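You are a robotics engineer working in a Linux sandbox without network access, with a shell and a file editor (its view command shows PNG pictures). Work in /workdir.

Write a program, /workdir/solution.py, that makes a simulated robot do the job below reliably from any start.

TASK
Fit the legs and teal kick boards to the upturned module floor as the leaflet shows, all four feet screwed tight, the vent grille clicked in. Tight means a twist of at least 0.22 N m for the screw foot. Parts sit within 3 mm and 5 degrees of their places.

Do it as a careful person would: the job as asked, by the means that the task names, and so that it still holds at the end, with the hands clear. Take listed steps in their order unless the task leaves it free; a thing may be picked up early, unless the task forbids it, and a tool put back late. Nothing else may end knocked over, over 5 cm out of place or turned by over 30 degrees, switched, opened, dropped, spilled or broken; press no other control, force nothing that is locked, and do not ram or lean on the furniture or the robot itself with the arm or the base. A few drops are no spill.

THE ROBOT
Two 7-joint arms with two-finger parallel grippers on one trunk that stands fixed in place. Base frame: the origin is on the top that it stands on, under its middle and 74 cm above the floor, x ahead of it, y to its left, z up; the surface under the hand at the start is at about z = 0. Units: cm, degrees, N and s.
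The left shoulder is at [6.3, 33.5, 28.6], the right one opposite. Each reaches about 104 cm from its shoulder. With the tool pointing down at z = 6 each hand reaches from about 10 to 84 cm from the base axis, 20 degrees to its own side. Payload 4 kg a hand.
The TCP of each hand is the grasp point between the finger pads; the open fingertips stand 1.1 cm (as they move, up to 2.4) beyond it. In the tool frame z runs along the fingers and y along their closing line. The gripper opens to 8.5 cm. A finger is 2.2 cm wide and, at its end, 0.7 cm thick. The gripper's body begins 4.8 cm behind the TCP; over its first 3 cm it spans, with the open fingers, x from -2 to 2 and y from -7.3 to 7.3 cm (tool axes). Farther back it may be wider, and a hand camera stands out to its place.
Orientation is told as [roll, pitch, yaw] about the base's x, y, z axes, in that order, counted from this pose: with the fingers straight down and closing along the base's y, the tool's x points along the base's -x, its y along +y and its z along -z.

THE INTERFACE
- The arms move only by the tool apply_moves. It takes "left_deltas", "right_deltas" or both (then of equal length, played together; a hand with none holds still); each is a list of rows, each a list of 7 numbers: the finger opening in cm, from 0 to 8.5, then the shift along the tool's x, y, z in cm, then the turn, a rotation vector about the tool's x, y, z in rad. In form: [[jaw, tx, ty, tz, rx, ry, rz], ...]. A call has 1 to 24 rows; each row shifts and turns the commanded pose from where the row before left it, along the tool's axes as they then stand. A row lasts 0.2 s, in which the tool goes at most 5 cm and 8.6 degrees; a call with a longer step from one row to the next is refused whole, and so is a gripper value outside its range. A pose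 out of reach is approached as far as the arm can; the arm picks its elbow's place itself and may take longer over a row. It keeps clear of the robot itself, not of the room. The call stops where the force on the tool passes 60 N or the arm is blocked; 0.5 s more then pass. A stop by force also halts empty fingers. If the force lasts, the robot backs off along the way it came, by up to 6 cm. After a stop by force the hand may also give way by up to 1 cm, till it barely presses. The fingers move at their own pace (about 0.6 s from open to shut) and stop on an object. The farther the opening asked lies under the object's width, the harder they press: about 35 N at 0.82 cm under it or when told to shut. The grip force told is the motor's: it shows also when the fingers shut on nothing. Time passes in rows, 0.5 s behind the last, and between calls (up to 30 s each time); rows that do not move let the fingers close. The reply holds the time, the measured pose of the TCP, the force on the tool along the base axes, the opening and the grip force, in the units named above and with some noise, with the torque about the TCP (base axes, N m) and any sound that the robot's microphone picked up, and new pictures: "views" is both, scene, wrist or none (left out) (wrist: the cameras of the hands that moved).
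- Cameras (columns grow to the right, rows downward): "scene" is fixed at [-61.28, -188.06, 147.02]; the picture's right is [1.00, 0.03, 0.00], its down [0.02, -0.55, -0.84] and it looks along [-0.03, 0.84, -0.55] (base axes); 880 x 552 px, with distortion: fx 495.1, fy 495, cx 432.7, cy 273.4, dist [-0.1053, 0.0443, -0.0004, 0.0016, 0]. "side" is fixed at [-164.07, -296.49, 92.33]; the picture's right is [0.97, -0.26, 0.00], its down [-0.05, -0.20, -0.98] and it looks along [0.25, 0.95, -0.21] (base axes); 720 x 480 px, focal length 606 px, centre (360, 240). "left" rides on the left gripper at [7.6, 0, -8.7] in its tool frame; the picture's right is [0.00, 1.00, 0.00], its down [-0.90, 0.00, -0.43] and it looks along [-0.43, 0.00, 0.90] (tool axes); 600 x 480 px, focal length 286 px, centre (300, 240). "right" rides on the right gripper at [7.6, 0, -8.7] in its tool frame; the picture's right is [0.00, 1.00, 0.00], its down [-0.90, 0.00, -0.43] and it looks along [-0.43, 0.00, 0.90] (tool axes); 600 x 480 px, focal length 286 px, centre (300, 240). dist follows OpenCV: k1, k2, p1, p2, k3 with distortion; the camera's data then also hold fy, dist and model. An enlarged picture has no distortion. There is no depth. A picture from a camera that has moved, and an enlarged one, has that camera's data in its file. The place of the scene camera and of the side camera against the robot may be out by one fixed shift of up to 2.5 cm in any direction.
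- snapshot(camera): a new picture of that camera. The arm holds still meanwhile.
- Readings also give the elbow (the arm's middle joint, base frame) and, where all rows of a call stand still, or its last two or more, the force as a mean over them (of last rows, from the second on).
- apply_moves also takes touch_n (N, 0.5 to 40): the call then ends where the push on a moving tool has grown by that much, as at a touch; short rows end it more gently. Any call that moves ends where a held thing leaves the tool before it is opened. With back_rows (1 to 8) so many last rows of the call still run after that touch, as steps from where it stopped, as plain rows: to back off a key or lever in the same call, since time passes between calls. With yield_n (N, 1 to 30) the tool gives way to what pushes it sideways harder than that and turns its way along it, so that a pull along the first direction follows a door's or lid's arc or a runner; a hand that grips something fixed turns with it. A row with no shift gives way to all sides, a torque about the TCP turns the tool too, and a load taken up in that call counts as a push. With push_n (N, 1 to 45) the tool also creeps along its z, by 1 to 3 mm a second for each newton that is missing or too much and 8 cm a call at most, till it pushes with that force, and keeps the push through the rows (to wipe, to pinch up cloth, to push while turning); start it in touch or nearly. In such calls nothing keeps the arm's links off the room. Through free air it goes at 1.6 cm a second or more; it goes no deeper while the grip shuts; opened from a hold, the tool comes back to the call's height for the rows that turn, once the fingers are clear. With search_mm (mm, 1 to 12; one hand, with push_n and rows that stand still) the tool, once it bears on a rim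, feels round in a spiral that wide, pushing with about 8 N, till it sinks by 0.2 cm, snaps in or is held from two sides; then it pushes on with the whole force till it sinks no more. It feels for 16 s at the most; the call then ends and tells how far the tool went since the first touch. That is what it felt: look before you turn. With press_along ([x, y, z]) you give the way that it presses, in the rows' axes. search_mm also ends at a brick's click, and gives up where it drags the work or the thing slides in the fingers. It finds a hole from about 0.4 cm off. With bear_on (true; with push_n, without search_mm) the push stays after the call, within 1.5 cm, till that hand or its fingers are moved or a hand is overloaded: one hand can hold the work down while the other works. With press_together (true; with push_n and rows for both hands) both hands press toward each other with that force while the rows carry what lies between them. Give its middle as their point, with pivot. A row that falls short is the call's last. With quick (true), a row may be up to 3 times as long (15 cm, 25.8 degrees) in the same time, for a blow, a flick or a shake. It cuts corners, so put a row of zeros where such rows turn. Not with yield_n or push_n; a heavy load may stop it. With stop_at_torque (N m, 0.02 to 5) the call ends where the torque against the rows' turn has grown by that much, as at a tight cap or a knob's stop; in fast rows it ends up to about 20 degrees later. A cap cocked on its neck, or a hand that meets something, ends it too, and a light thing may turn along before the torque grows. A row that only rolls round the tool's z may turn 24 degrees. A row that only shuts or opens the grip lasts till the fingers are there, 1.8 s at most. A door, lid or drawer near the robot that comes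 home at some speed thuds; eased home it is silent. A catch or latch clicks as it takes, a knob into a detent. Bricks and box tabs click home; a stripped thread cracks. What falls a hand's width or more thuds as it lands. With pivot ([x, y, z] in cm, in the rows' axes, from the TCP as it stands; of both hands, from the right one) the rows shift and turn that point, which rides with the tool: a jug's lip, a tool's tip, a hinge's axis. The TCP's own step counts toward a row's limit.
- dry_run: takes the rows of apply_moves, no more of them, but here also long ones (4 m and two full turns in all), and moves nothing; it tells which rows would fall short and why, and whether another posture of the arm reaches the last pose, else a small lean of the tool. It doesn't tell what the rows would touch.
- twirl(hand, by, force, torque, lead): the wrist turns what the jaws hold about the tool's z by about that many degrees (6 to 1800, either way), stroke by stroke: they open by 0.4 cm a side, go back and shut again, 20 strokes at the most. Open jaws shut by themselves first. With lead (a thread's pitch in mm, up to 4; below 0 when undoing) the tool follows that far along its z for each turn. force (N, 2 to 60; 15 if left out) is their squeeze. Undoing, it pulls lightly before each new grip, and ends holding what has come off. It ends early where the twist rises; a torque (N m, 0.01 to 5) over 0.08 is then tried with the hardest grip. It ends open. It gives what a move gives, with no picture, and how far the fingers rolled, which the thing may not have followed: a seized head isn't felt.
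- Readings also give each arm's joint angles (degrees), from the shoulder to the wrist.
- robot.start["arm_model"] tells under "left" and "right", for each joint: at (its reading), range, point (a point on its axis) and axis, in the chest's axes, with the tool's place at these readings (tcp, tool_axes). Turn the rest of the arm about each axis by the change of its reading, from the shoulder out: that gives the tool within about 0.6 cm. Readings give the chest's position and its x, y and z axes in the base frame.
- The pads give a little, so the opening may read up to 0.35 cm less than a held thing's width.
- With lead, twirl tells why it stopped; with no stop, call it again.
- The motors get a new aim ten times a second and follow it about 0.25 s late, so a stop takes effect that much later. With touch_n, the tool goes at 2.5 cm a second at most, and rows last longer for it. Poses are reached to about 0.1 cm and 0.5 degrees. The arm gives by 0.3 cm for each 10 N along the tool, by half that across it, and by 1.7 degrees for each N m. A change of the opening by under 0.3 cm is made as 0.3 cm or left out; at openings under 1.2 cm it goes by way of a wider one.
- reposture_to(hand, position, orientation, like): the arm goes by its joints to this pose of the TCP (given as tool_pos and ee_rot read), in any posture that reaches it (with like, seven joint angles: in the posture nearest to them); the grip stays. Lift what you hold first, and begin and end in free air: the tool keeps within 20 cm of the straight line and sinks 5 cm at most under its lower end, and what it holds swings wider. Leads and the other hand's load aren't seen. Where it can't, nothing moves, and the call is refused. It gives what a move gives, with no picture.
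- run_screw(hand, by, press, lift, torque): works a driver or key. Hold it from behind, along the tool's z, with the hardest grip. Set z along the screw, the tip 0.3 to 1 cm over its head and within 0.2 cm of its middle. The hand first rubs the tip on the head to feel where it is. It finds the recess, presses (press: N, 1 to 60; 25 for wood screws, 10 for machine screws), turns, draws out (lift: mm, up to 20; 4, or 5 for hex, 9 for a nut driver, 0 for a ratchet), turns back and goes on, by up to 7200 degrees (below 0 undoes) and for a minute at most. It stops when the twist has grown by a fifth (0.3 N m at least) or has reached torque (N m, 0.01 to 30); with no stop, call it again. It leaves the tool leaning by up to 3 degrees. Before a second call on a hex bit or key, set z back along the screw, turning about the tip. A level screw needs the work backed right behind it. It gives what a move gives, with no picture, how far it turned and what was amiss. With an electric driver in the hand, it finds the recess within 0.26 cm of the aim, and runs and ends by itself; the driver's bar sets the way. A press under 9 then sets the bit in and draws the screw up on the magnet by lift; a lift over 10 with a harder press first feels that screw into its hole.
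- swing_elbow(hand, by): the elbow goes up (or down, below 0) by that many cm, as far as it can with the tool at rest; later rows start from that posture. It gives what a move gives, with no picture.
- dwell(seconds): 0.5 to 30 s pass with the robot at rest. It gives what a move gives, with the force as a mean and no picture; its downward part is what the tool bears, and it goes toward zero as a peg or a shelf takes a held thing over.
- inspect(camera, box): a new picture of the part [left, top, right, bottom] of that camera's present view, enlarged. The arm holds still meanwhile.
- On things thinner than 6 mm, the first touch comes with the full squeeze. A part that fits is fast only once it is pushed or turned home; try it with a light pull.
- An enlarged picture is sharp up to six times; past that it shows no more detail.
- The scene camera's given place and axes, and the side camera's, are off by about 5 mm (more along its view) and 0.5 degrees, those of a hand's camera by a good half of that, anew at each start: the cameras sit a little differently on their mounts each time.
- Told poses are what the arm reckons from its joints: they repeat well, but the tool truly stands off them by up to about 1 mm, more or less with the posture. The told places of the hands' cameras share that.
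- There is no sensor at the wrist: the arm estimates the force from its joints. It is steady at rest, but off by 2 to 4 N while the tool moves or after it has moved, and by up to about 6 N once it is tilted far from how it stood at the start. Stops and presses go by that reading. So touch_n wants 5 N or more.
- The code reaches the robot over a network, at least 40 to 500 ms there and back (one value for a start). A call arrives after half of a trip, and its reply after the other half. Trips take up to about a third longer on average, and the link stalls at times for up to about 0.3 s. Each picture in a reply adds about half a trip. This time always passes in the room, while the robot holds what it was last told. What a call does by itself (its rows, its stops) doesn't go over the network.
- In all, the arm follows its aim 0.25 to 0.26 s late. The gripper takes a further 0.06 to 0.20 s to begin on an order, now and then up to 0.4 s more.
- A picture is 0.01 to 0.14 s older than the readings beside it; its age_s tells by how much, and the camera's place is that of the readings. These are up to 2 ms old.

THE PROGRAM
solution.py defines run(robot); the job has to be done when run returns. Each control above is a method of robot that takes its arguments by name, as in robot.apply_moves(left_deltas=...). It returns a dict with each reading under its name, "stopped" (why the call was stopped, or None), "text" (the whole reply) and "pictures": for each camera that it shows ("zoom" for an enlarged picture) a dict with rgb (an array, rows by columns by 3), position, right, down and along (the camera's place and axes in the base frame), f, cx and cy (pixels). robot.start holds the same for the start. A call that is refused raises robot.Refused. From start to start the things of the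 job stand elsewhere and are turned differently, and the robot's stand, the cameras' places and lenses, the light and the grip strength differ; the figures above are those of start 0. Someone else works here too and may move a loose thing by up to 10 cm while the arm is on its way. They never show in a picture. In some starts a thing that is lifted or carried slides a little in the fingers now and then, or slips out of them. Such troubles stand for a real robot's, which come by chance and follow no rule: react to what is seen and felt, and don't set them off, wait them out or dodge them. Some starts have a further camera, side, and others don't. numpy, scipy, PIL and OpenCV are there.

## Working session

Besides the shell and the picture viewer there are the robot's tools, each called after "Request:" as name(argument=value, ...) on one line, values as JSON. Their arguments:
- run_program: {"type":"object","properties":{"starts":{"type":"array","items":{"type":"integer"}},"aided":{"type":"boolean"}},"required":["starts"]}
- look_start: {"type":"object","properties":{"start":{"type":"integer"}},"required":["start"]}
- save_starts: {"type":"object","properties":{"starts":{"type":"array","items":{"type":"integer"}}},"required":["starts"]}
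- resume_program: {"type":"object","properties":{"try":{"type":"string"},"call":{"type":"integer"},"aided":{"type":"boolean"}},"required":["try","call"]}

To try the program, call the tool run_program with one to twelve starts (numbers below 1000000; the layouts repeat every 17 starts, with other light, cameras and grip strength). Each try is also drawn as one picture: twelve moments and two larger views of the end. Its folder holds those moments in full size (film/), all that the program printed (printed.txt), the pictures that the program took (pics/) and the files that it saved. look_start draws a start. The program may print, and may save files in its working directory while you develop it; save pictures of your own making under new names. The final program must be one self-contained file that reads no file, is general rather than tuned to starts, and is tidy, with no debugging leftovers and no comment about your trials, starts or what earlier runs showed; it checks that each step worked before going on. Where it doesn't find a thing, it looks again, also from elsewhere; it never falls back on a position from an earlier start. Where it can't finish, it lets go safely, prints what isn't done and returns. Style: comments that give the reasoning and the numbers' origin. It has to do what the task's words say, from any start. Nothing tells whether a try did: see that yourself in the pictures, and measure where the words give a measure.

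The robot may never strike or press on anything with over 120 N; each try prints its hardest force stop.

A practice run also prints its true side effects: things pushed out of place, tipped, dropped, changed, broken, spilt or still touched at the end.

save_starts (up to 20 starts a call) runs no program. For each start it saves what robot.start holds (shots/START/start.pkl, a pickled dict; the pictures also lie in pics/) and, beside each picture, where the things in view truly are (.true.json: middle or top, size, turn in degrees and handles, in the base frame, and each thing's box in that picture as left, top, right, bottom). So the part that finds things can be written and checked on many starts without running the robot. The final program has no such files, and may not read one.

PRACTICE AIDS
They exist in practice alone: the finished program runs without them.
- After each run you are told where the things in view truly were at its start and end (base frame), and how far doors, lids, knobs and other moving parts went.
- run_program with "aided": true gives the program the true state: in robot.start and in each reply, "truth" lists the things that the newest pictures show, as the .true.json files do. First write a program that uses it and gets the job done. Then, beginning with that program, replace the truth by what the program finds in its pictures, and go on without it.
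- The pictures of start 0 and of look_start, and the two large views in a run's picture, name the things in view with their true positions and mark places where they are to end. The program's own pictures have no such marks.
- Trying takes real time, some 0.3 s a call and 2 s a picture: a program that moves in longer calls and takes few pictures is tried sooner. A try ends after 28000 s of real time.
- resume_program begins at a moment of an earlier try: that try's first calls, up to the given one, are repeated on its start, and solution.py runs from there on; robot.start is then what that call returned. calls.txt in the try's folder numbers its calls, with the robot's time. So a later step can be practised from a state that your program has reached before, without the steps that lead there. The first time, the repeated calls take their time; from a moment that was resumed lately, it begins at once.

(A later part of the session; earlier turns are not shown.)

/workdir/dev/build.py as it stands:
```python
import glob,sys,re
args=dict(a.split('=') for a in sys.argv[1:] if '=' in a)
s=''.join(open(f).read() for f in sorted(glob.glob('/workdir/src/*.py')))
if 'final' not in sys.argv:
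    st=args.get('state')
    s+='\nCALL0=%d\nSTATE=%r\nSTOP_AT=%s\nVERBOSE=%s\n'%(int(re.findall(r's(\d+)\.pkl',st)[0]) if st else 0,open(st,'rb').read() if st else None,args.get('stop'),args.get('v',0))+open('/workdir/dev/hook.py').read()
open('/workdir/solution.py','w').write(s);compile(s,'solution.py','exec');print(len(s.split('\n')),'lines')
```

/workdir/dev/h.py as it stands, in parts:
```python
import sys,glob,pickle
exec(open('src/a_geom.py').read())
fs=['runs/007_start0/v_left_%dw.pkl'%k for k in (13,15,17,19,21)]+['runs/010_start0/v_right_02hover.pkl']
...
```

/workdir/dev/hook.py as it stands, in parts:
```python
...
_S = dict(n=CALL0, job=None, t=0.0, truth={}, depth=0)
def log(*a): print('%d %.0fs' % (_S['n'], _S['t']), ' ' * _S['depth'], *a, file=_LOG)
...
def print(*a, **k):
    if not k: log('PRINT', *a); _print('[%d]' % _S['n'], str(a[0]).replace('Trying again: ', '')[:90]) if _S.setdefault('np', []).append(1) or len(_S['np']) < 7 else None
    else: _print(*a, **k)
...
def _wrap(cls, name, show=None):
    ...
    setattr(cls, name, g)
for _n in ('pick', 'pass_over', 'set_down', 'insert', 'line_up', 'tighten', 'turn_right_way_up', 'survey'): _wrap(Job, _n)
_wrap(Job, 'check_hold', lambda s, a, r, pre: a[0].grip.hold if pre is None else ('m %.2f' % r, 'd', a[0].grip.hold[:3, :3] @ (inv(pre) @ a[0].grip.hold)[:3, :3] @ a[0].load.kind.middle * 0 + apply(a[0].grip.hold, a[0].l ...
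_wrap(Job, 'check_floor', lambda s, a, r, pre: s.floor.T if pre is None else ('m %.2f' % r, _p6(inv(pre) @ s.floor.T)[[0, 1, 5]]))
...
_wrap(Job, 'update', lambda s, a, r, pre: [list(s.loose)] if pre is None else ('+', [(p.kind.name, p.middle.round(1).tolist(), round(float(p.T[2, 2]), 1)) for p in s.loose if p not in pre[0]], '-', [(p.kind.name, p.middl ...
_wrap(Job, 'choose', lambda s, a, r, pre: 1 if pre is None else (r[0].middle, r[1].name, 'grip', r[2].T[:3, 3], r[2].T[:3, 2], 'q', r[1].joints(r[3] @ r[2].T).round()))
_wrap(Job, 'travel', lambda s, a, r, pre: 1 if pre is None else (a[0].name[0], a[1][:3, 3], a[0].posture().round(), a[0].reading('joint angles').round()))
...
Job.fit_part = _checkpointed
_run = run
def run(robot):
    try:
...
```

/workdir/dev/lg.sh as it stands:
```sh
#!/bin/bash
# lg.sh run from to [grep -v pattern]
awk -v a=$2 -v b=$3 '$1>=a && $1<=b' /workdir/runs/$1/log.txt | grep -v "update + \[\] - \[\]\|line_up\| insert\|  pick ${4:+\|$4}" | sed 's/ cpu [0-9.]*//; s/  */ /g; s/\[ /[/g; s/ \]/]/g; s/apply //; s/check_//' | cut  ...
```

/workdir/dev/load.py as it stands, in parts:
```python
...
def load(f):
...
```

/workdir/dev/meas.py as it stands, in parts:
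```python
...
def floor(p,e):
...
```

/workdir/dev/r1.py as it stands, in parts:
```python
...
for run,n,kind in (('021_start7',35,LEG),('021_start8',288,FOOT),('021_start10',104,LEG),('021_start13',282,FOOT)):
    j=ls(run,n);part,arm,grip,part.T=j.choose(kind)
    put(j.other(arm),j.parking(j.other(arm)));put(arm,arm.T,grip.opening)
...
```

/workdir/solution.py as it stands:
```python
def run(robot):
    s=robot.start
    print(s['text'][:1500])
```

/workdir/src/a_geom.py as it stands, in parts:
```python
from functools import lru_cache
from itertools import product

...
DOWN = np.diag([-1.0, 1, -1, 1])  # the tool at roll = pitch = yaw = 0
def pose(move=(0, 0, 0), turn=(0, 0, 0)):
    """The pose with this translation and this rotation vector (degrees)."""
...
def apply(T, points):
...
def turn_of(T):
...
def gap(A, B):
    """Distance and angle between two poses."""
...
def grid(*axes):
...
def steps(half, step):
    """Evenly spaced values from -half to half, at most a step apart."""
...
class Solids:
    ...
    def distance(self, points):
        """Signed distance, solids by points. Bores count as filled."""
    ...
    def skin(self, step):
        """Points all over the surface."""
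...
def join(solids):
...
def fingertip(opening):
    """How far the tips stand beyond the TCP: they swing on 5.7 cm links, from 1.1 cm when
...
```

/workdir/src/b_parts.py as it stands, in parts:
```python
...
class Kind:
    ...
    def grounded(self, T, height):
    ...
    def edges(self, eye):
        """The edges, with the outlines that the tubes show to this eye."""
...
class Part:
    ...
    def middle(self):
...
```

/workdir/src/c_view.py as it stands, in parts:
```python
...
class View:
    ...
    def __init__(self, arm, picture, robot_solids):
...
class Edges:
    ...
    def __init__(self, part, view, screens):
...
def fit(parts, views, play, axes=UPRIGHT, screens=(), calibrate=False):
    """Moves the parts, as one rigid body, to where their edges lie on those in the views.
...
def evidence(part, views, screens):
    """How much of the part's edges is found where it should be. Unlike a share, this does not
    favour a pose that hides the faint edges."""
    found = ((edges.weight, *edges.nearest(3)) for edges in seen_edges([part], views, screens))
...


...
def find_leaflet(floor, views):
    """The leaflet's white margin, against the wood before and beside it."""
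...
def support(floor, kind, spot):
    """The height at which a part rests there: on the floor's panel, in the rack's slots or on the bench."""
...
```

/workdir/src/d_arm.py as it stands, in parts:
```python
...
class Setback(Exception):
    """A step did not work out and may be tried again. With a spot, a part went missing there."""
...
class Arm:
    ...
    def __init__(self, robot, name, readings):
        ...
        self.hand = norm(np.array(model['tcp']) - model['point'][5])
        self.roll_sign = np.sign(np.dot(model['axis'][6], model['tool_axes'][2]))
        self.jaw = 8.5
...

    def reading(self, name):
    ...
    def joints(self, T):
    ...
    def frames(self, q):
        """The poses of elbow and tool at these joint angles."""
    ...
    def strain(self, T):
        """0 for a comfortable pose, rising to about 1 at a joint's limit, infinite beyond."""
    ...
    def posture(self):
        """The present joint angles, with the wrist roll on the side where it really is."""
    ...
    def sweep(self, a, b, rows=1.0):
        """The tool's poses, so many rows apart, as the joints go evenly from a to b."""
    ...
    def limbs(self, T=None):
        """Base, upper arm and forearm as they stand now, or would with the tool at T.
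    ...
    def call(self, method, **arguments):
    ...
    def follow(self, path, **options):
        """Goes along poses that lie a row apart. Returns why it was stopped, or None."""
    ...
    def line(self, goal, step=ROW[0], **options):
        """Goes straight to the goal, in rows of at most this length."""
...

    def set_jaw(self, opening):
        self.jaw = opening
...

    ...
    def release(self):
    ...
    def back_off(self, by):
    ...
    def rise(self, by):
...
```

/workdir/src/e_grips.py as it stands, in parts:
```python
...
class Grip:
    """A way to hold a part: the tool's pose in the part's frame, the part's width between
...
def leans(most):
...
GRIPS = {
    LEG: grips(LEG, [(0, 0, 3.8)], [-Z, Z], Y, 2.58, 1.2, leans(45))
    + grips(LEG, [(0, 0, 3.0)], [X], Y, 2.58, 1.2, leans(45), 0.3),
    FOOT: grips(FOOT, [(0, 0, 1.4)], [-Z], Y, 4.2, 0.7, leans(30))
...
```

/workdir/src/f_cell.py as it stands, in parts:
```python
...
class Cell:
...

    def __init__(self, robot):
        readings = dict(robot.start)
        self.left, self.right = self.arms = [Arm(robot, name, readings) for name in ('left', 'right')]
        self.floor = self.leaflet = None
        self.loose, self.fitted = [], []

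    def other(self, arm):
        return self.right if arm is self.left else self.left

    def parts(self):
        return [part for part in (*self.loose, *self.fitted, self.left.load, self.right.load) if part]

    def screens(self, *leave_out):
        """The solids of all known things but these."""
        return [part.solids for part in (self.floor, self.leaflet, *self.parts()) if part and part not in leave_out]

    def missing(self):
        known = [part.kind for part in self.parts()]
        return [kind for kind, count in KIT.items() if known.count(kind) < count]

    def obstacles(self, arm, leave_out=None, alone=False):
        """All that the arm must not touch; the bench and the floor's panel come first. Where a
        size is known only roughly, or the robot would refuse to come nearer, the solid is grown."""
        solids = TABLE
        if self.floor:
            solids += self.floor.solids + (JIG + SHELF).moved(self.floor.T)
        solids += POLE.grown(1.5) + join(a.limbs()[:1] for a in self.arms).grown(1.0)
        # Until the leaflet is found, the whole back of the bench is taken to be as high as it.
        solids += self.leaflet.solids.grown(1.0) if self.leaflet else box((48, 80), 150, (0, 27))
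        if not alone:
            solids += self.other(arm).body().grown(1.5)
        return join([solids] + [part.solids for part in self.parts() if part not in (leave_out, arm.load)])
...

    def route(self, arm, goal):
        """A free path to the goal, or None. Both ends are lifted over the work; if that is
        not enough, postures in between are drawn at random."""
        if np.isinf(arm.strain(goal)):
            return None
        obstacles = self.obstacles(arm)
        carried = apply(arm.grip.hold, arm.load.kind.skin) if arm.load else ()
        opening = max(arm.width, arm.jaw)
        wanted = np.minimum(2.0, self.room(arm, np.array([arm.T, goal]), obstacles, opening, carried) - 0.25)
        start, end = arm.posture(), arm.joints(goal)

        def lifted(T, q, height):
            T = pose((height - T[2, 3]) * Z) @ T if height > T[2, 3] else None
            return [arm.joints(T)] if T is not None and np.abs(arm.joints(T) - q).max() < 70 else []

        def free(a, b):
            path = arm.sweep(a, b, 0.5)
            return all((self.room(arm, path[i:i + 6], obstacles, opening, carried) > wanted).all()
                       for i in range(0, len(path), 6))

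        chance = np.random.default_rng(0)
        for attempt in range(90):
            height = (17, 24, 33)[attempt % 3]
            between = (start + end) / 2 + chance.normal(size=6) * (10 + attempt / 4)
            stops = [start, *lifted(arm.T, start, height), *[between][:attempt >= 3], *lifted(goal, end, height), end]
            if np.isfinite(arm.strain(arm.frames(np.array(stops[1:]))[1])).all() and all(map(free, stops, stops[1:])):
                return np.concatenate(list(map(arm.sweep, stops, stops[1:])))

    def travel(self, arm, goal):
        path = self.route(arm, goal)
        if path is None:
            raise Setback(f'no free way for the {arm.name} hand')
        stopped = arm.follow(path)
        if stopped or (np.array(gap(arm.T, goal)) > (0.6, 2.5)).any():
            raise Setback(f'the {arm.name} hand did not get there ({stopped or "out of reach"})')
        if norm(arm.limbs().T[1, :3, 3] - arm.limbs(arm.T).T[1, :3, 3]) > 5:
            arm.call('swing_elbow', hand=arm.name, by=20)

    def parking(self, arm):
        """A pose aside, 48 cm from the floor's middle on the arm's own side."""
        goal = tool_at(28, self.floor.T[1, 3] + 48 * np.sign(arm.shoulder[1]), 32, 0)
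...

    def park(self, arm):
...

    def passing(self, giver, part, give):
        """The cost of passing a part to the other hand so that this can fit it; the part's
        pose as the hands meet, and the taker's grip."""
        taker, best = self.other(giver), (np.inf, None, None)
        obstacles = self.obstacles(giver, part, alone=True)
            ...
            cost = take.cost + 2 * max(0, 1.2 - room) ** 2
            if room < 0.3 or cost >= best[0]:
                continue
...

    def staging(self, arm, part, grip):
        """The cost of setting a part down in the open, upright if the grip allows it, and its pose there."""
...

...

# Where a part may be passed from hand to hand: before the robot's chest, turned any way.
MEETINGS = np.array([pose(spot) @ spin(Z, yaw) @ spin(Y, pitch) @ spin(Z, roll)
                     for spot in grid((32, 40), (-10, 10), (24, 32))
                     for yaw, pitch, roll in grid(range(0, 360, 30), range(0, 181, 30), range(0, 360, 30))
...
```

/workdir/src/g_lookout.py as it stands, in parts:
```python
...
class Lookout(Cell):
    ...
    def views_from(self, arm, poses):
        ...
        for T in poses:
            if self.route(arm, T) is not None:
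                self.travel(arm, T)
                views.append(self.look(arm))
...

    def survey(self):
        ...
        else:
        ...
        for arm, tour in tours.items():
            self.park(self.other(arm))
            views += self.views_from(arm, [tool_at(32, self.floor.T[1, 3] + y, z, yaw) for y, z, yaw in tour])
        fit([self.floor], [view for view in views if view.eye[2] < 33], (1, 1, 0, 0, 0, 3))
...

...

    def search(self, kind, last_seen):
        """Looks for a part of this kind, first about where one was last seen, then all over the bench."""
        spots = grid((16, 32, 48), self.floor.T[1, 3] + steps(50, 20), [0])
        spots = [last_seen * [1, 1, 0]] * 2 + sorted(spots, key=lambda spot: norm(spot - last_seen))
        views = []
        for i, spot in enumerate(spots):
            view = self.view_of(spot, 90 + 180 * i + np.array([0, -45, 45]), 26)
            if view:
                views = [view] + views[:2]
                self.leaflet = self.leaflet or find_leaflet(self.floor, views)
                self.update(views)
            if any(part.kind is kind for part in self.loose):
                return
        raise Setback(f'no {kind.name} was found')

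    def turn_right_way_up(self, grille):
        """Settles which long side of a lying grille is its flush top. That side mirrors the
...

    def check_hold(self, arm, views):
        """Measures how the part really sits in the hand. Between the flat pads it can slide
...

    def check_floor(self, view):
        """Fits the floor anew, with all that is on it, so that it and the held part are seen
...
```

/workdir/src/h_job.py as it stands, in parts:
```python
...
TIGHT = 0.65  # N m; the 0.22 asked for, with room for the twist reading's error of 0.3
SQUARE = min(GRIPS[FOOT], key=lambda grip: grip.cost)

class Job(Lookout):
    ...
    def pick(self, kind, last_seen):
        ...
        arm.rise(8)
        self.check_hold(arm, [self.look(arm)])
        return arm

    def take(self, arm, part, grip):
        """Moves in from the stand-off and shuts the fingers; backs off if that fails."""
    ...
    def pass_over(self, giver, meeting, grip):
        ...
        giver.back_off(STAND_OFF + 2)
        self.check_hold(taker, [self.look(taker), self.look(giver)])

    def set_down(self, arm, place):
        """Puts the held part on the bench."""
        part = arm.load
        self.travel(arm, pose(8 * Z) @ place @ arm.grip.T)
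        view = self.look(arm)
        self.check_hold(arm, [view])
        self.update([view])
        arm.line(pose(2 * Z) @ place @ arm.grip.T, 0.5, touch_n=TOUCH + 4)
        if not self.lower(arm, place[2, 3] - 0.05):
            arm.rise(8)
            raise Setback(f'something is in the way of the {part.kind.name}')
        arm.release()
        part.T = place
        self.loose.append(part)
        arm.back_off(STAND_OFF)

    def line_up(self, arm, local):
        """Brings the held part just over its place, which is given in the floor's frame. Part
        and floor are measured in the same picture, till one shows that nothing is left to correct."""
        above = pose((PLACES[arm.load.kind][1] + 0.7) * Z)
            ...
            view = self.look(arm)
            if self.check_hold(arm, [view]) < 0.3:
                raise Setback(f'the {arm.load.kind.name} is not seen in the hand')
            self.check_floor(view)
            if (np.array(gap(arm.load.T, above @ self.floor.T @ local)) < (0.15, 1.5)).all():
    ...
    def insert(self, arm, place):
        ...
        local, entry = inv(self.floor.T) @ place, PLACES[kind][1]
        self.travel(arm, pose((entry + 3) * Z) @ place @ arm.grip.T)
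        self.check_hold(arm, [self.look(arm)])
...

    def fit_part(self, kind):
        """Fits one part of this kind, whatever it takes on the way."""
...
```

```bash
cd /workdir && python - <<'E'
def sub(f,a,b):
    s=open(f).read();assert s.count(a)==1,(f,a,s.count(a));open(f,'w').write(s.replace(a,b))
def between(f,a,b,new):
    s=open(f).read();i=s.index(a);k=s.index(b,i) if b else len(s);open(f,'w').write(s[:i]+new+s[k:])

sub('src/a_geom.py',"from functools import lru_cache\n","from contextlib import suppress\nfrom functools import lru_cache\n")
sub('src/c_view.py','''    """How much of the part's edges is found where it should be. Unlike a share, this does not
    favour a pose that hides the faint edges."""''','''    """How much of the part's edges is found within 2 px, the depth of a foot's flutes. Unlike
    a share, this does not favour a pose that hides the faint edges."""''')

# ---- arm
sub('src/d_arm.py',"        self.roll_sign = np.sign","        self.base_sign = np.sign(model['axis'][0][2])\n        self.roll_sign = np.sign")
sub('src/d_arm.py',"    def set_jaw(self, opening):",'''    def unwind(self):
        """Brings the arm back to the planned posture. The first and third joints can be wound
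        against each other till one runs into its end; with the upper arm about upright they
        share an axis, and unwind with the tool nearly at rest."""
        q = self.posture()
        if abs(self.reading('joint angles')[2]) > 50 and abs(q[1]) < 13 and self.T[2, 3] > 28:
            like = np.insert(q * [self.base_sign, 1, 1, 0, 1, self.roll_sign], 2, 0)
            with suppress(Setback):
                self.call('reposture_to', hand=self.name, position=self.reading('tool_pos').tolist(),
                          orientation=self.reading('ee_rot').tolist(), like=like.tolist())
        if norm(self.limbs().T[1, :3, 3] - self.limbs(self.T).T[1, :3, 3]) > 5:
            self.call('swing_elbow', hand=self.name, by=20)

    def set_jaw(self, opening):''')

# ---- grips
sub('src/e_grips.py',"""    + grips(LEG, [(0, 0, 3.0)], [X], Y, 2.58, 1.2, leans(45), 0.3),""",
"""    + grips(LEG, [(0, 0, 3.0), (0, 0, 2.0)], [X], Y, 2.58, 1.2, leans(45), 0.3),""")

# ---- cell
between('src/f_cell.py',"    def route(self, arm, goal):","    def parking(self, arm):",'''    def route(self, arm, goal):
        """A free path to the goal, or None. Ways grow from both ends till they meet: first
        straight up, over the work, then through postures drawn at random."""
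        if np.isinf(arm.strain(goal)):
            return None
        obstacles, opening = self.obstacles(arm), max(arm.width, arm.jaw)
        carried = apply(arm.grip.hold, arm.load.kind.skin) if arm.load else ()
        ends, start, end = np.array([arm.T, goal]), arm.posture(), arm.joints(goal)
        lifts = np.array([[pose(max(0, height - T[2, 3]) * Z) @ T for T in ends] for height in (17, 21, 26, 33)])
        # The arm cuts corners, so it keeps 2 cm off; less only from what stands close to an end.
        at_ends, over_ends = (self.room(arm, poses, obstacles, opening, carried) - 0.25
                              for poses in (ends, lifts.reshape(-1, 4, 4)))
        wanted = np.minimum(at_ends, np.clip(over_ends, 0.8, 2))

        def free(a, b):
            path = arm.sweep(a, b, 0.5)
            return all((self.room(arm, path[i:i + 6], obstacles, opening, carried) > wanted).all()
                       for i in range(0, len(path), 6))

        def grow(ways, q):
            if np.isfinite(arm.strain(arm.frames(q)[1])):
                for way in sorted(ways, key=lambda way: norm(way[-1] - q))[:2]:
                    if free(way[-1], q):
                        ways.append(way + [q])
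                        return ways[-1]

        def joined(out, back):
            stops = out + back[::-1]
            stops = [q for q, after in zip(stops, stops[1:]) if norm(after - q) > 1] or [start]
            return np.concatenate(list(map(arm.sweep, stops, stops[1:] + [end])))

        outward, backward = [[start]], [[end]]
        for pair in arm.joints(lifts):
            for ways, q in zip((outward, backward), pair):
                if 1 < np.abs(q - ways[-1][-1]).max() < 70:
                    grow(ways, q)
            if free(outward[-1][-1], backward[-1][-1]):
                return joined(outward[-1], backward[-1])
        for spread in np.linspace(8, 35, 200):
            q = start + (end - start) * self.chance.random() + spread * self.chance.normal(size=6)
            out, back = grow(outward, q), grow(backward, q)
            if out and back:
                return joined(out, back)

    def travel(self, arm, goal):
        path = self.route(arm, goal)
        if path is None:
            raise Setback(f'no free way for the {arm.name} hand')
        stopped = arm.follow(path)
        if stopped or (np.array(gap(arm.T, goal)) > (0.6, 2.5)).any():
            raise Setback(f'the {arm.name} hand did not get there ({stopped or "out of reach"})')
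        arm.unwind()

''')
sub('src/f_cell.py',"        self.loose, self.fitted = [], []\n","""        self.loose, self.fitted = [], []
        self.failed = []  # part, arm and grip of the picks that came to nothing
        self.chance = np.random.default_rng(0)
""")
sub('src/f_cell.py','''    def passing(self, giver, part, give):
        """The cost of passing a part to the other hand so that this can fit it; the part's
        pose as the hands meet, and the taker's grip."""''','''    def passing(self, giver, part, give):
        """The cost of passing a part to the other hand so that this can fit it; the part's
        pose as the hands meet, and the taker's grip. The arms agree to 2 mm; before the part
        is taken, more room is asked between the hands, since the grip will be a little off."""''')
sub('src/f_cell.py',"if room < 0.3 or cost >= best[0]:","if room < (0.3 if giver.load is part else 0.55) or cost >= best[0]:")
between('src/f_cell.py',"    def staging(self, arm, part, grip):","\n\n# Where a part may be passed",'''    def put_downs(self, arm, part, grip):
        """Yields ways to set a part down in the open, as cost and pose, the usual rests first.
        Failing these, it is let go 6 mm over the bench, and at last just as it hangs in the hand."""
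        kind, obstacles = part.kind, self.workspace(arm, part)
        spots = grid(steps(10, 4) + 33, steps(48, 4) + self.floor.T[1, 3], [2])
        room = obstacles[1:].distance(spots).min(axis=0) - np.abs(kind.skin[:, 0]).max()
        spots = spots[np.argsort(0.03 * np.abs(spots[:, 1] - arm.shoulder[1]) - np.minimum(room, 6))[:3]]
        rests = [*kind.rests, kind.grounded(DOWN @ grip.hold, 0)]
        for (rank, rest), air in product(enumerate(rests), (0, 0.6)):
            rest = pose(air * Z - Part(kind, rest).middle * [1, 1, 0]) @ rest
            rolls = kind.symmetry if kind.round and abs(rest[2, 2]) < 0.99 else [UPRIGHT]
            found = [self.easiest(arm, np.array([pose((x, y, 0), yaw * Z) @ rest @ roll for x, y, _ in spots for roll in rolls]),
                                  grip, obstacles, 8) for yaw in range(0, 360, 30)]
            for cost, place in sorted(found, key=lambda way: way[0]):
                if place is not None:
                    yield cost + 3 * rank + 2 * air, place

    def staging(self, arm, part, grip):
        return next(self.put_downs(arm, part, grip), (np.inf, None))

    def choose(self, parts, onwards):
        """Which of the parts to take, with the arm, its grip and the part's pose for it; or None.
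        onwards are the ways to go on once it is in the hand, the best first."""
        picks = []
        for part, arm in product(parts, self.arms):
            kind, obstacles = part.kind, self.workspace(arm, part)
            # A part that lies on the module floor is in the way of the others, so it goes first.
            bias = 0.02 * abs(part.middle[1] - arm.shoulder[1]) + 5 * (support(self.floor, kind, part.middle) != FLOOR_TOP)
            for grip in GRIPS[kind]:
                cost, T = self.easiest(arm, part.T @ kind.symmetry[:None if kind.round else 1], grip, obstacles, 8)
                tried = sum(a is arm and (p is part) + (g is grip) for p, a, g in self.failed)
                picks.append((cost + grip.cost + bias + 0.7 * tried, part, arm, grip, T))
        picks.sort(key=lambda pick: pick[0])
        least, best = np.inf, None
        for rank, onward in enumerate(onwards):
            for cost, part, arm, grip, T in picks:
                if cost + 4 * rank < least:
                    cost += 4 * rank + onward(arm, part, grip)[0]
                    if cost < least:
                        least, best = cost, (part, arm, grip, T)
        return best

    def useful_place(self, arm):
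        """Where to set the held part down so that the next grip can go on with it, if there is such a place."""
        part, held = arm.load, arm.load.T
        places = [place for _, place in islice(self.put_downs(arm, part, arm.grip), 12)]
        if not places:
            raise Setback(f'there is no place to put the {part.kind.name}')
        for part.T in places:
            if self.choose([part], (self.seating, self.passing)):
                break
        else:
            part.T = places[self.chance.integers(len(places))]
        place, part.T = part.T, held
        return place
''')
sub('src/a_geom.py',"from itertools import product","from itertools import islice, product")

# ---- lookout
sub('src/g_lookout.py','''            if self.route(arm, T) is not None:
                self.travel(arm, T)''','''            with suppress(Setback):
                self.travel(arm, T)''')
between('src/g_lookout.py',"    def search(self, kind, last_seen):","    def turn_right_way_up",'''    def search(self, kind, last_seen):
        """Looks for the missing parts of this kind: about where one was last seen, then all over
        the bench, and then once more from the other side."""
        spots = grid((16, 32, 48), self.floor.T[1, 3] + steps(50, 20), [0])
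        spots = [last_seen * [1, 1, 0]] * 3 + sorted(spots, key=lambda spot: norm(spot - last_seen))
        views = []
        for i, spot in enumerate(spots * 2):
            if kind not in self.missing():
                return
            view = self.view_of(spot, 90 + 180 * i + np.array([0, -45, 45]), 26)
            if view:
                views = [view] + views[:2]
                self.leaflet = self.leaflet or find_leaflet(self.floor, views)
                self.update(views)

''')
between('src/g_lookout.py',"    def check_hold(self, arm, views):","    def check_floor",'''    def measure_hold(self, arm, views):
        """Measures how the part really sits in the hand, and returns the share of its edges
        that match. Between the flat pads it can sink and pivot, but hardly leave their plane."""
        part, screens = arm.load, self.screens(arm.load)

        def guess(T, play, odds):
            trial = Part(part.kind, T)
            match = fit([trial], views, play, arm.T, screens)
            return odds * match * evidence(trial, views, screens), match, trial.T

        # Dark edges are faint, so a slide is believed only if it fits a quarter better.
        pads = arm.T @ pose((fingertip(arm.grip.width) - 1) * Z)
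        guesses = [guess(part.T, (0.2, 0.1, 0.15, 0.7, 2, 0.7), 1.25)]
        guesses += [guess(pads @ pose(0.6 * Z, pivot * Y) @ inv(pads) @ part.T, (0.7, 0.1, 0.6, 0.7, 7, 0.7), 1)
                    for pivot in steps(28, 14)]
        _, match, part.T = max(guesses, key=lambda guess: guess[0])
        arm.grip = Grip(inv(part.T) @ arm.T, arm.grip.width)
        return match

    def check_hold(self, arm, views):
        """Measures the hold, and has the step planned anew if the part has slid much."""
        before = arm.grip.T
        if self.measure_hold(arm, views) < 0.25:
            raise Setback(f'the {arm.load.kind.name} is not seen in the hand')
        if (np.array(gap(before, arm.grip.T)) > (0.7, 8)).any():
            raise Setback(f'the {arm.load.kind.name} has slid in the fingers')

''')

# ---- job
between('src/h_job.py',"    def __init__(self, robot):","    def take(self",'''    def __init__(self, robot):
        super().__init__(robot)
        self.examined = None  # the grille, once it is known which way up it lies
        self.choice = None  # part, arm and grip of the last pick

    def pick(self, parts):
        """Takes up one of these parts. Best is a grip that fits it at once, next one from
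        which the other hand can take it, and last one that brings it into the open."""
        kind = parts[0].kind
        if kind is GRILLE and abs(parts[0].T[2, 2]) < 0.5 and parts[0] is not self.examined:
            self.turn_right_way_up(parts[0])
            self.examined = parts[0]
        chosen = self.choose(parts, (self.seating, self.passing, self.staging))
        if chosen is None:
            self.loose = [part for part in self.loose if part not in parts]  # to be looked at anew
            raise Setback(f'no hand can get at the {kind.name}', parts[0].middle)
        part, arm, grip, part.T = chosen
        self.choice = part, arm, grip
        self.park(self.other(arm))
        arm.set_jaw(grip.opening)
        self.travel(arm, part.T @ grip.T @ pose(-STAND_OFF * Z))
        view = self.look(arm)
        self.confirm(part, view)
        self.update([view])
        if part not in self.loose or not self.take(arm, part, grip):
            raise Setback(f'the fingers missed the {kind.name}', part.middle)
        self.loose.remove(part)
        arm.rise(8)
        self.measure_hold(arm, [self.look(arm)])

''')
sub('src/h_job.py',"        self.check_hold(taker, [self.look(taker), self.look(giver)])","        self.measure_hold(taker, [self.look(taker), self.look(giver)])")
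between('src/h_job.py',"    def set_down(self","    def line_up(self",'''    def set_down(self, arm, place):
        """Puts the held part on the bench."""
        part = arm.load
        self.park(self.other(arm))
        self.travel(arm, pose(8 * Z) @ place @ arm.grip.T)
        view = self.look(arm)
        self.check_hold(arm, [view])
        self.update([view])
        arm.line(pose(2 * Z) @ place @ arm.grip.T, 0.5, touch_n=TOUCH + 4)
        self.lower(arm, place[2, 3] - 0.05)
        if part.T[2, 3] > place[2, 3] + 1:
            arm.rise(8)
            raise Setback(f'something is in the way of the {part.kind.name}')
        arm.release()
        part.T = part.kind.grounded(place, 0)
        self.loose.append(part)
        arm.back_off(STAND_OFF)

''')
sub('src/h_job.py','''            if self.check_hold(arm, [view]) < 0.3:
                raise Setback(f'the {arm.load.kind.name} is not seen in the hand')
''','''            self.check_hold(arm, [view])
''')
sub('src/h_job.py','''        self.travel(arm, pose((entry + 3) * Z) @ place @ arm.grip.T)''','''        self.park(self.other(arm))
        self.travel(arm, pose((entry + 3) * Z) @ place @ arm.grip.T)''')
sub('src/h_job.py','''        self.check_hold(arm, [self.look(arm)])
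        too_high''','''        self.measure_hold(arm, [self.look(arm)])
        too_high''')
between('src/h_job.py',"    def fit_part(self, kind):",None,'''    def bring_on(self, arm, afresh):
        """Fits the held part if this grip can, else passes it to the other hand, else sets it
        down to be taken anew; with afresh, sets it down in any case."""
        if not afresh:
            _, place = self.seating(arm, arm.load, arm.grip)
            if place is not None:
                return self.insert(arm, place)
            _, meeting, grip = self.passing(arm, arm.load, arm.grip)
            if meeting is not None:
                return self.pass_over(arm, meeting, grip)
        self.set_down(arm, self.useful_place(arm))

    def fit_part(self, kind):
        """Fits one part of this kind, whatever it takes on the way."""
        goal, last_seen, mishaps, self.failed = len(self.fitted) + 1, self.floor.middle, 0, []
        for _ in range(ATTEMPTS):
            arm = next((arm for arm in self.arms if arm.load), None)
            if arm is None:
                self.search(kind, last_seen)
                parts, mishaps = [part for part in self.loose if part.kind is kind], 0
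                if not parts:
                    raise Setback(f'a {kind.name} is nowhere to be found')
            try:
                self.bring_on(arm, afresh=mishaps > 2) if arm else self.pick(parts)
            except Setback as setback:
                print(f'Trying again: {setback}.')
                mishaps += 1
                if setback.spot is not None:
                    last_seen = setback.spot
                if self.choice:
                    self.failed.append(self.choice)
            if len(self.fitted) == goal:
                return
        raise Setback(f'a {kind.name} could not be fitted')

    def clear_away(self):
        """Puts down what a hand still holds, and parks both."""
        for arm in self.arms:
            for _ in range(3):
                with suppress(Setback):
                    if arm.load:
                        self.set_down(arm, self.useful_place(arm))
            with suppress(Setback):
                if arm.load:  # then gently on to whatever is under it
                    self.lower(arm, 0)
                    arm.release()
                    arm.back_off(STAND_OFF)
        for arm in self.arms:
            with suppress(Setback):
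                self.park(arm)


def run(robot):
    job = Job(robot)
    try:
        job.survey()
        for kind, count in KIT.items():
            for _ in range(count):
                job.fit_part(kind)
        print('Done: legs, kick boards, feet and grille are fitted.')
    except Setback as setback:
        done = [part.kind for part in job.fitted]
        left = ', '.join(f'{count - done.count(kind)} x {kind.name}' for kind, count in KIT.items() if done.count(kind) < count)
        print(f'Stopped: {setback}. Not fitted: {left}.')
    if job.floor:
        job.clear_away()
''')
sub('src/h_job.py',"SQUARE = min(","ATTEMPTS = 24  # steps for one part: two if all goes well, up to six after each fall\nSQUARE = min(")
E
sed -i 's/j.choose(kind)/j.choose([p for p in j.loose if p.kind is kind],(j.seating,j.passing,j.staging))/' dev/r1.py
cat >> dev/r1.py <<'E'
    t=time.process_time();p=j.route(arm,goal);print('  route',None if p is None else (len(p),p[::3,:3,3].round().tolist()),time.process_time()-t)
E
time python dev/r1.py | grep "route\|^021"
```

```text
021_start7 leaflet [62.41 10.88  0.  ] from [ 27.9  -33.07  31.87] [ -0.18 -12.03 114.76   0.    77.28 -59.48] to [ 53.02 -18.59  11.  ] [ 17.03  36.79  93.53  -0.    49.68 -12.97]
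  route (11, [[31.0, -32.0, 31.0], [41.0, -28.0, 28.0], [49.0, -23.0, 22.0], [53.0, -19.0, 14.0]]) 0.029584853000000244
021_start8 leaflet [60.34 -9.99  0.  ] from [26.71 -0.64 16.35] [ 57.02  20.42 110.82   0.54  48.64  61.76] to [ 53.1  -37.95   8.92] [-6.04 36.91 98.44  0.   44.65 53.96]
  route (25, [[27.0, -1.0, 17.0], [27.0, -1.0, 26.0], [30.0, -2.0, 33.0], [39.0, -8.0, 33.0], [47.0, -18.0, 33.0], [52.0, -29.0, 33.0], [53.0, -38.0, 29.0], [53.0, -38.0, 21.0], [53.0, -38.0, 9.0]]) 0.12299629800000034
021_start10 leaflet [63.1  -9.18  0.  ] from [ 28.17 -13.03  12.7 ] [ 42.5   25.09 115.03  -0.59  55.17  -2.17] to [  0.04 -17.84  10.42] [122.92  26.63 130.48  -7.58  52.58  -5.89]
  route None 5.048681015
021_start13 leaflet [62.41 21.5   0.  ] from [ 27.97 -22.98  31.97] [ 24.25  -8.62 111.99   0.21  76.87  22.1 ] to [13.88 18.47  8.92] [81.29 41.63 88.28  0.   50.1  21.29]
  route (15, [[29.0, -21.0, 31.0], [31.0, -12.0, 29.0], [31.0, -3.0, 25.0], [27.0, 6.0, 20.0], [20.0, 14.0, 13.0]]) 0.05988373099999933
real	0m17.493s
user	0m17.527s
sys	0m0.095s
```

```bash
cd /workdir && python - <<'E'
def sub(f,a,b):
    s=open(f).read();assert s.count(a)==1,(f,a,s.count(a));open(f,'w').write(s.replace(a,b))
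sub('src/f_cell.py','''        for pair in arm.joints(lifts):
            for ways, q in zip((outward, backward), pair):
                if 1 < np.abs(q - ways[-1][-1]).max() < 70:''','''        folded = [np.r_[q[0], -20, 130, 0, 70, q[5]] for q in (start, end)]
        for pair in (*arm.joints(lifts), folded):
            for ways, q in zip((outward, backward), pair):
                if 1 < np.abs(q - ways[-1][-1]).max() < 90:''')
sub('src/f_cell.py',"straight up, over the work, then through postures drawn at random.","straight up over the work, then with the arm folded, then through postures drawn at random.")
E
time python dev/r1.py | grep -A5 "start10" | grep route
```

```text
  route (24, [[28.0, -13.0, 17.0], [23.0, -18.0, 25.0], [16.0, -21.0, 26.0], [11.0, -19.0, 26.0], [5.0, -18.0, 26.0], [-1.0, -19.0, 26.0], [-1.0, -19.0, 24.0], [0.0, -18.0, 17.0]]) 0.20202351700000065
real	0m15.021s
user	0m15.065s
sys	0m0.124s
```

```bash
cd /workdir && python - <<'E'
def sub(f,a,b):
    s=open(f).read();assert s.count(a)==1,(f,a,s.count(a));open(f,'w').write(s.replace(a,b))
sub('dev/hook.py',"_wrap(Job, 'check_hold',","_wrap(Job, 'measure_hold',")
sub('dev/hook.py',"_wrap(Job, 'choose', lambda s, a, r, pre: 1 if pre is None else (r[0].middle,","_wrap(Job, 'choose', lambda s, a, r, pre: 1 if pre is None else (None,) if r is None else (r[0].middle,")
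sub('dev/hook.py',"'turn_right_way_up', 'survey')","'turn_right_way_up', 'survey', 'useful_place')")
sub('dev/hook.py',"_run = run\n",'''_travel = Job.travel
def _dropping(self, arm, goal):
    rng = _S.setdefault('rng', np.random.default_rng(abs(int(1e4 * self.floor.T[0, 3])) + SEED)) if self.floor else None
    key = len(self.fitted)
    if arm.load and DROP and key not in _S.setdefault('dropped', set()):
        _S['dropped'].add(key)
        path = self.route(arm, goal) if rng.random() < DROP and (not KINDS or arm.load.kind.name[:2] in KINDS) else None
        if path is not None:
            k = rng.integers(0, max(1, len(path) - 1)); lo = max(0, k - 12)
            if lo: arm.follow(path[:lo])
            poses = np.concatenate([arm.T[None], path[lo:k + 3]])
            rows = [[0.0 if i < k - lo else arm.grip.width + 1.2, *D[:3, 3].tolist(), *np.radians(turn_of(D)).tolist()] for i, D in enumerate(inv(poses[:-1]) @ poses[1:])]
            log('INJECTED DROP', arm.load.kind.name, (path[k] @ arm.grip.hold)[:3, 3])
            arm.call('apply_moves', **{arm.name + '_deltas': rows + [[rows[-1][0]] + [0] * 6]})
            arm.set_jaw(0.0); arm.set_jaw(0.0)
    return _travel(self, arm, goal)
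Job.travel = _dropping
_run = run
''')
sub('dev/hook.py',"len(_S['np']) < 7","len(_S['np']) < (1 if DROP else 7) or 'Trying' not in a[0]")
sub('dev/build.py',"""+open('/workdir/dev/hook.py').read()""","""+'DROP=%s\\nSEED=%s\\nKINDS=%r\\n'%(args.get('drop',0),args.get('seed',0),args.get('kinds',''))+open('/workdir/dev/hook.py').read()""")
sub('dev/lg.sh',"s/check_//","s/check_//; s/measure_//")
E
python dev/build.py
```

```text
1672 lines
```

Request:
run_program(starts=[2,7,10,13,15,8])

```text
start 2: the program ran to its end; ended at 1568 s after 410 calls; force stops 0; side effects: none; picture: runs/023_start2/film.png
truly, at the start (base frame, cm): plinth leg middle [53.1, -17.7, 2.8], turned 1.0 degrees; plinth leg middle [26.8, 2.4, 2.8], turned 179.0 degrees; plinth leg middle [29.5, -15.1, 2.8], turned 139.0 degrees; plinth leg middle [41.7, 1.7, 2.8], turned -142.0 degrees; short kick board middle [34.5, 48.0, 3.4], turned 0.0 degrees; short kick board middle [34.5, 57.0, 3.4], turned 0.0 degrees; long kick board middle [35.5, 65.8, 3.4], turned 0.0 degrees; screw foot middle [47.7, 23.7, 1.1], turned 133.0 degrees; screw foot middle [11.5, 13.4, 1.1], turned 171.0 degrees; screw foot middle [10.4, -8.8, 1.1], turned -176.0 degrees; screw foot middle [49.0, 2.0, 1.1], turned -78.0 degrees; vent grille middle [47.9, -9.3, 0.9], turned 8.0 degrees; plinth leaflet middle [62.4, 21.0, 13.3], turned -90.0 degrees; module floor middle [32.5, 25.0, 4.3], turned -90.0 degrees
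truly, at the end (base frame, cm): plinth leg middle [38.4, 15.5, 4.6], turned 46.0 degrees; plinth leg middle [38.3, 34.5, 4.6], turned -119.0 degrees; plinth leg middle [26.7, 15.6, 4.6], turned -161.0 degrees; plinth leg middle [26.7, 34.5, 4.6], turned -91.0 degrees; short kick board middle [32.5, 14.1, 4.7], turned 0.0 degrees; short kick board middle [32.5, 35.8, 4.7], turned 180.0 degrees; long kick board middle [25.6, 25.1, 4.7], turned -90.0 degrees; screw foot middle [38.3, 15.5, 8.4], turned -171.0 degrees; screw foot middle [26.7, 15.5, 8.4], turned -135.0 degrees; screw foot middle [26.7, 34.5, 8.4], turned 146.0 degrees; screw foot middle [38.3, 34.5, 8.4], turned 142.0 degrees; vent grille middle [23.3, 25.1, 5.7], turned 90.0 degrees
[409] Done: legs, kick boards, feet and grille are fitted.

start 7: the program ran to its end; ended at 1514 s after 392 calls; force stops 0; side effects: none; picture: runs/023_start7/film.png
truly, at the start (base frame, cm): plinth leg middle [7.2, -11.7, 2.8], turned 103.0 degrees; plinth leg middle [17.4, -32.1, 2.8], turned -26.0 degrees; plinth leg middle [38.1, -15.0, 2.8], turned 13.0 degrees; plinth leg middle [53.0, -18.6, 2.8], turned 140.0 degrees; short kick board middle [34.5, 38.0, 3.4], turned 0.0 degrees; short kick board middle [34.5, 47.0, 3.4], turned 0.0 degrees; long kick board middle [35.5, 55.8, 3.4], turned 0.0 degrees; screw foot middle [36.5, -27.5, 1.1], turned -17.0 degrees; screw foot middle [16.4, -6.3, 1.1], turned -15.0 degrees; screw foot middle [18.6, 4.2, 1.1], turned -89.0 degrees; vent grille middle [46.5, -6.7, 0.9], turned 86.0 degrees; module floor middle [32.5, 15.0, 4.3], turned -90.0 degrees; plinth leaflet middle [62.4, 11.0, 13.3], turned -90.0 degrees
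truly, at the end (base frame, cm): plinth leg middle [26.8, 24.5, 4.6], turned 26.0 degrees; plinth leg middle [38.4, 5.5, 4.6], turned 83.0 degrees; plinth leg middle [26.8, 5.5, 4.6], turned 39.0 degrees; plinth leg middle [38.4, 24.5, 4.6], turned 172.0 degrees; short kick board middle [32.6, 4.1, 4.7], turned 0.0 degrees; short kick board middle [32.6, 25.9, 4.7], turned 180.0 degrees; long kick board middle [25.6, 15.1, 4.7], turned -90.0 degrees; screw foot middle [38.3, 24.5, 8.4], turned -10.0 degrees; screw foot middle [26.7, 24.5, 8.4], turned -130.0 degrees; screw foot middle [38.3, 5.5, 8.4], turned -179.0 degrees; screw foot middle [26.7, 5.5, 8.4], turned 124.0 degrees; vent grille middle [23.3, 15.1, 5.7], turned 90.0 degrees
[85] the leg is not where it was.
[391] Done: legs, kick boards, feet and grille are fitted.

start 10: the program ran to its end; ended at 414 s after 207 calls; force stops 0; side effects: none; picture: runs/023_start10/film.png
truly, at the start (base frame, cm): plinth leg middle [45.9, -43.7, 2.8], turned 134.0 degrees; plinth leg middle [2.8, -20.5, 2.8], turned 77.0 degrees; plinth leg middle [46.6, -27.8, 2.8], turned 151.0 degrees; plinth leg middle [21.6, -42.3, 2.8], turned -60.0 degrees; short kick board middle [34.5, 18.0, 3.4], turned 0.0 degrees; short kick board middle [34.5, 27.0, 3.4], turned 0.0 degrees; long kick board middle [35.5, 35.8, 3.4], turned 0.0 degrees; screw foot middle [46.7, 2.2, 1.1], turned -97.0 degrees; screw foot middle [47.2, -16.4, 1.1], turned -60.0 degrees; screw foot middle [25.9, -29.5, 1.1], turned 57.0 degrees; screw foot middle [37.6, -54.6, 1.1], turned -95.0 degrees; vent grille middle [38.5, -35.2, 0.9], turned 80.0 degrees; plinth leaflet middle [62.4, -9.0, 13.3], turned -90.0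 degrees; module floor middle [32.5, -5.0, 4.3], turned -90.0 degrees
truly, at the end (base frame, cm): plinth leg middle [26.7, 4.4, 4.6], turned -150.0 degrees; plinth leg middle [38.3, 4.4, 4.6], turned 49.0 degrees; plinth leg middle [38.4, -14.6, 4.6], turned 151.0 degrees; plinth leg middle [26.7, -14.6, 4.6], turned 16.0 degrees; short kick board middle [28.7, 11.1, 4.6], turned -63.0 degrees; short kick board middle [32.6, -16.0, 4.7], turned 0.0 degrees; long kick board middle [35.5, 35.8, 3.4], turned 0.0 degrees; screw foot middle [46.7, 2.2, 1.1], turned -97.0 degrees; screw foot middle [47.2, -16.4, 1.1], turned -60.0 degrees; screw foot middle [25.9, -29.5, 1.1], turned 57.0 degrees; screw foot middle [37.6, -54.6, 1.1], turned -95.0 degrees; vent grille middle [38.5, -35.2, 0.9], turned 80.0 degrees
[162] the short board slipped out of the fingers.
[164] no hand can get at the short board.
[166] no hand can get at the short board.
[168] no hand can get at the short board.
[170] no hand can get at the short board.
[172] no hand can get at the short board.
[206] Stopped: a short board could not be fitted. Not fitted: 1 x short board, 1 x long board, 4

start 13: the program ran to its end; ended at 1529 s after 408 calls; force stops 0; side effects: none; picture: runs/023_start13/film.png
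truly, at the start (base frame, cm): plinth leg middle [23.1, 4.7, 2.8], turned -65.0 degrees; plinth leg middle [39.4, 0.8, 2.8], turned -42.0 degrees; plinth leg middle [54.3, -5.1, 2.8], turned -106.0 degrees; plinth leg middle [14.7, -21.0, 2.8], turned -31.0 degrees; short kick board middle [34.5, 48.0, 3.4], turned 0.0 degrees; short kick board middle [34.5, 57.0, 3.4], turned 0.0 degrees; long kick board middle [35.5, 65.8, 3.4], turned 0.0 degrees; screw foot middle [13.9, 18.5, 1.1], turned -68.0 degrees; screw foot middle [24.9, -4.0, 1.1], turned -3.0 degrees; screw foot middle [8.6, 10.4, 1.1], turned 73.0 degrees; screw foot middle [45.0, -8.9, 1.1], turned 116.0 degrees; vent grille middle [46.7, -19.2, 0.9], turned -116.0 degrees; plinth leaflet middle [61.9, 21.8, 13.3], turned -88.0 degrees; module floor middle [32.5, 25.0, 4.3], turned -90.0 degrees
truly, at the end (base frame, cm): plinth leg middle [38.3, 15.4, 4.6], turned -36.0 degrees; plinth leg middle [38.2, 34.5, 4.6], turned 3.0 degrees; plinth leg middle [26.6, 15.5, 4.6], turned 43.0 degrees; plinth leg middle [26.6, 34.5, 4.6], turned -122.0 degrees; short kick board middle [32.4, 14.0, 4.7], turned 0.0 degrees; short kick board middle [32.4, 36.0, 4.7], turned 180.0 degrees; long kick board middle [25.5, 25.1, 4.7], turned -90.0 degrees; screw foot middle [26.7, 15.5, 8.4], turned -164.0 degrees; screw foot middle [38.3, 34.5, 8.4], turned 81.0 degrees; screw foot middle [26.7, 34.5, 8.4], turned -180.0 degrees; screw foot middle [38.3, 15.5, 8.4], turned 72.0 degrees; vent grille middle [23.2, 25.1, 5.7], turned 90.0 degrees
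[407] Done: legs, kick boards, feet and grille are fitted.

start 15: the program ran to its end; ended at 1606 s after 463 calls; force stops 0; side effects: none; picture: runs/023_start15/film.png
truly, at the start (base frame, cm): plinth leg middle [36.5, -45.3, 2.8], turned 41.0 degrees; plinth leg middle [31.9, -54.2, 2.8], turned -54.0 degrees; plinth leg middle [35.9, -70.7, 2.8], turned -68.0 degrees; plinth leg middle [43.7, -54.6, 2.8], turned -90.0 degrees; short kick board middle [21.2, -0.4, 2.9], turned -112.0 degrees; short kick board middle [43.8, 0.9, 2.9], turned -96.0 degrees; long kick board middle [43.2, 15.3, 2.9], turned 177.0 degrees; screw foot middle [36.2, -61.7, 1.1], turned -108.0 degrees; screw foot middle [21.6, -53.1, 1.1], turned 177.0 degrees; screw foot middle [47.7, -37.6, 1.1], turned -31.0 degrees; screw foot middle [23.6, -62.0, 1.1], turned 157.0 degrees; vent grille middle [6.8, -54.9, 0.9], turned 84.0 degrees; plinth leaflet middle [62.4, -29.0, 13.3], turned -90.0 degrees; module floor middle [32.5, -25.0, 4.3], turned -90.0 degrees
truly, at the end (base frame, cm): plinth leg middle [38.3, -15.4, 4.6], turned 87.0 degrees; plinth leg middle [38.2, -34.4, 4.6], turned -10.0 degrees; plinth leg middle [26.6, -34.5, 4.6], turned -23.0 degrees; plinth leg middle [26.6, -15.5, 4.6], turned -16.0 degrees; short kick board middle [32.5, -14.1, 4.7], turned -180.0 degrees; short kick board middle [32.4, -35.8, 4.7], turned 0.0 degrees; long kick board middle [25.4, -25.1, 4.7], turned -90.0 degrees; screw foot middle [38.3, -34.5, 8.4], turned -40.0 degrees; screw foot middle [39.0, -49.3, 1.1], turned 55.0 degrees; screw foot middle [38.3, -15.5, 8.4], turned 10.0 degrees; screw foot middle [26.7, -15.5, 8.4], turned 172.0 degrees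; vent grille middle [6.8, -54.9, 0.9], turned 84.0 degrees
[348] the foot slipped out of the fingers.
[456] Stopped: a foot could not be fitted. Not fitted: 1 x foot, 1 x grille.

start 8: the program ran to its end; ended at 1558 s after 397 calls; force stops 0; side effects: none; picture: runs/023_start8/film.png
truly, at the start (base frame, cm): plinth leg middle [31.0, -31.6, 2.8], turned -22.0 degrees; plinth leg middle [26.1, -45.6, 2.8], turned 52.0 degrees; plinth leg middle [18.3, -43.7, 2.8], turned -69.0 degrees; plinth leg middle [36.9, -45.7, 2.8], turned -147.0 degrees; short kick board middle [34.5, 13.0, 3.4], turned 0.0 degrees; short kick board middle [34.5, 22.0, 3.4], turned 0.0 degrees; long kick board middle [41.9, 31.8, 2.9], turned 175.0 degrees; screw foot middle [23.4, -56.7, 1.1], turned 170.0 degrees; screw foot middle [42.5, -30.3, 1.1], turned -161.0 degrees; screw foot middle [53.1, -38.0, 1.1], turned 29.0 degrees; screw foot middle [43.6, -40.1, 1.1], turned 1.0 degrees; vent grille middle [17.5, -35.1, 0.9], turned 1.0 degrees; plinth leaflet middle [60.2, -9.6, 13.3], turned -90.0 degrees; module floor middle [32.5, -10.0, 4.3], turned -90.0 degrees
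truly, at the end (base frame, cm): plinth leg middle [26.7, -0.6, 4.6], turned 38.0 degrees; plinth leg middle [26.7, -19.6, 4.6], turned 111.0 degrees; plinth leg middle [38.4, -19.5, 4.6], turned 40.0 degrees; plinth leg middle [38.3, -0.6, 4.6], turned -86.0 degrees; short kick board middle [32.5, 0.8, 4.7], turned 180.0 degrees; short kick board middle [32.6, -20.9, 4.7], turned 0.0 degrees; long kick board middle [25.6, -10.1, 4.7], turned -90.0 degrees; screw foot middle [26.7, -0.6, 8.4], turned -167.0 degrees; screw foot middle [38.3, -0.5, 8.4], turned 166.0 degrees; screw foot middle [26.7, -19.6, 8.4], turned 44.0 degrees; screw foot middle [38.3, -19.5, 8.4], turned 61.0 degrees; vent grille middle [23.3, -10.2, 5.7], turned 90.0 degrees
[113] the leg is not where it was.
[320] the foot has slid in the fingers.
[396] Done: legs, kick boards, feet and grille are fitted.
```

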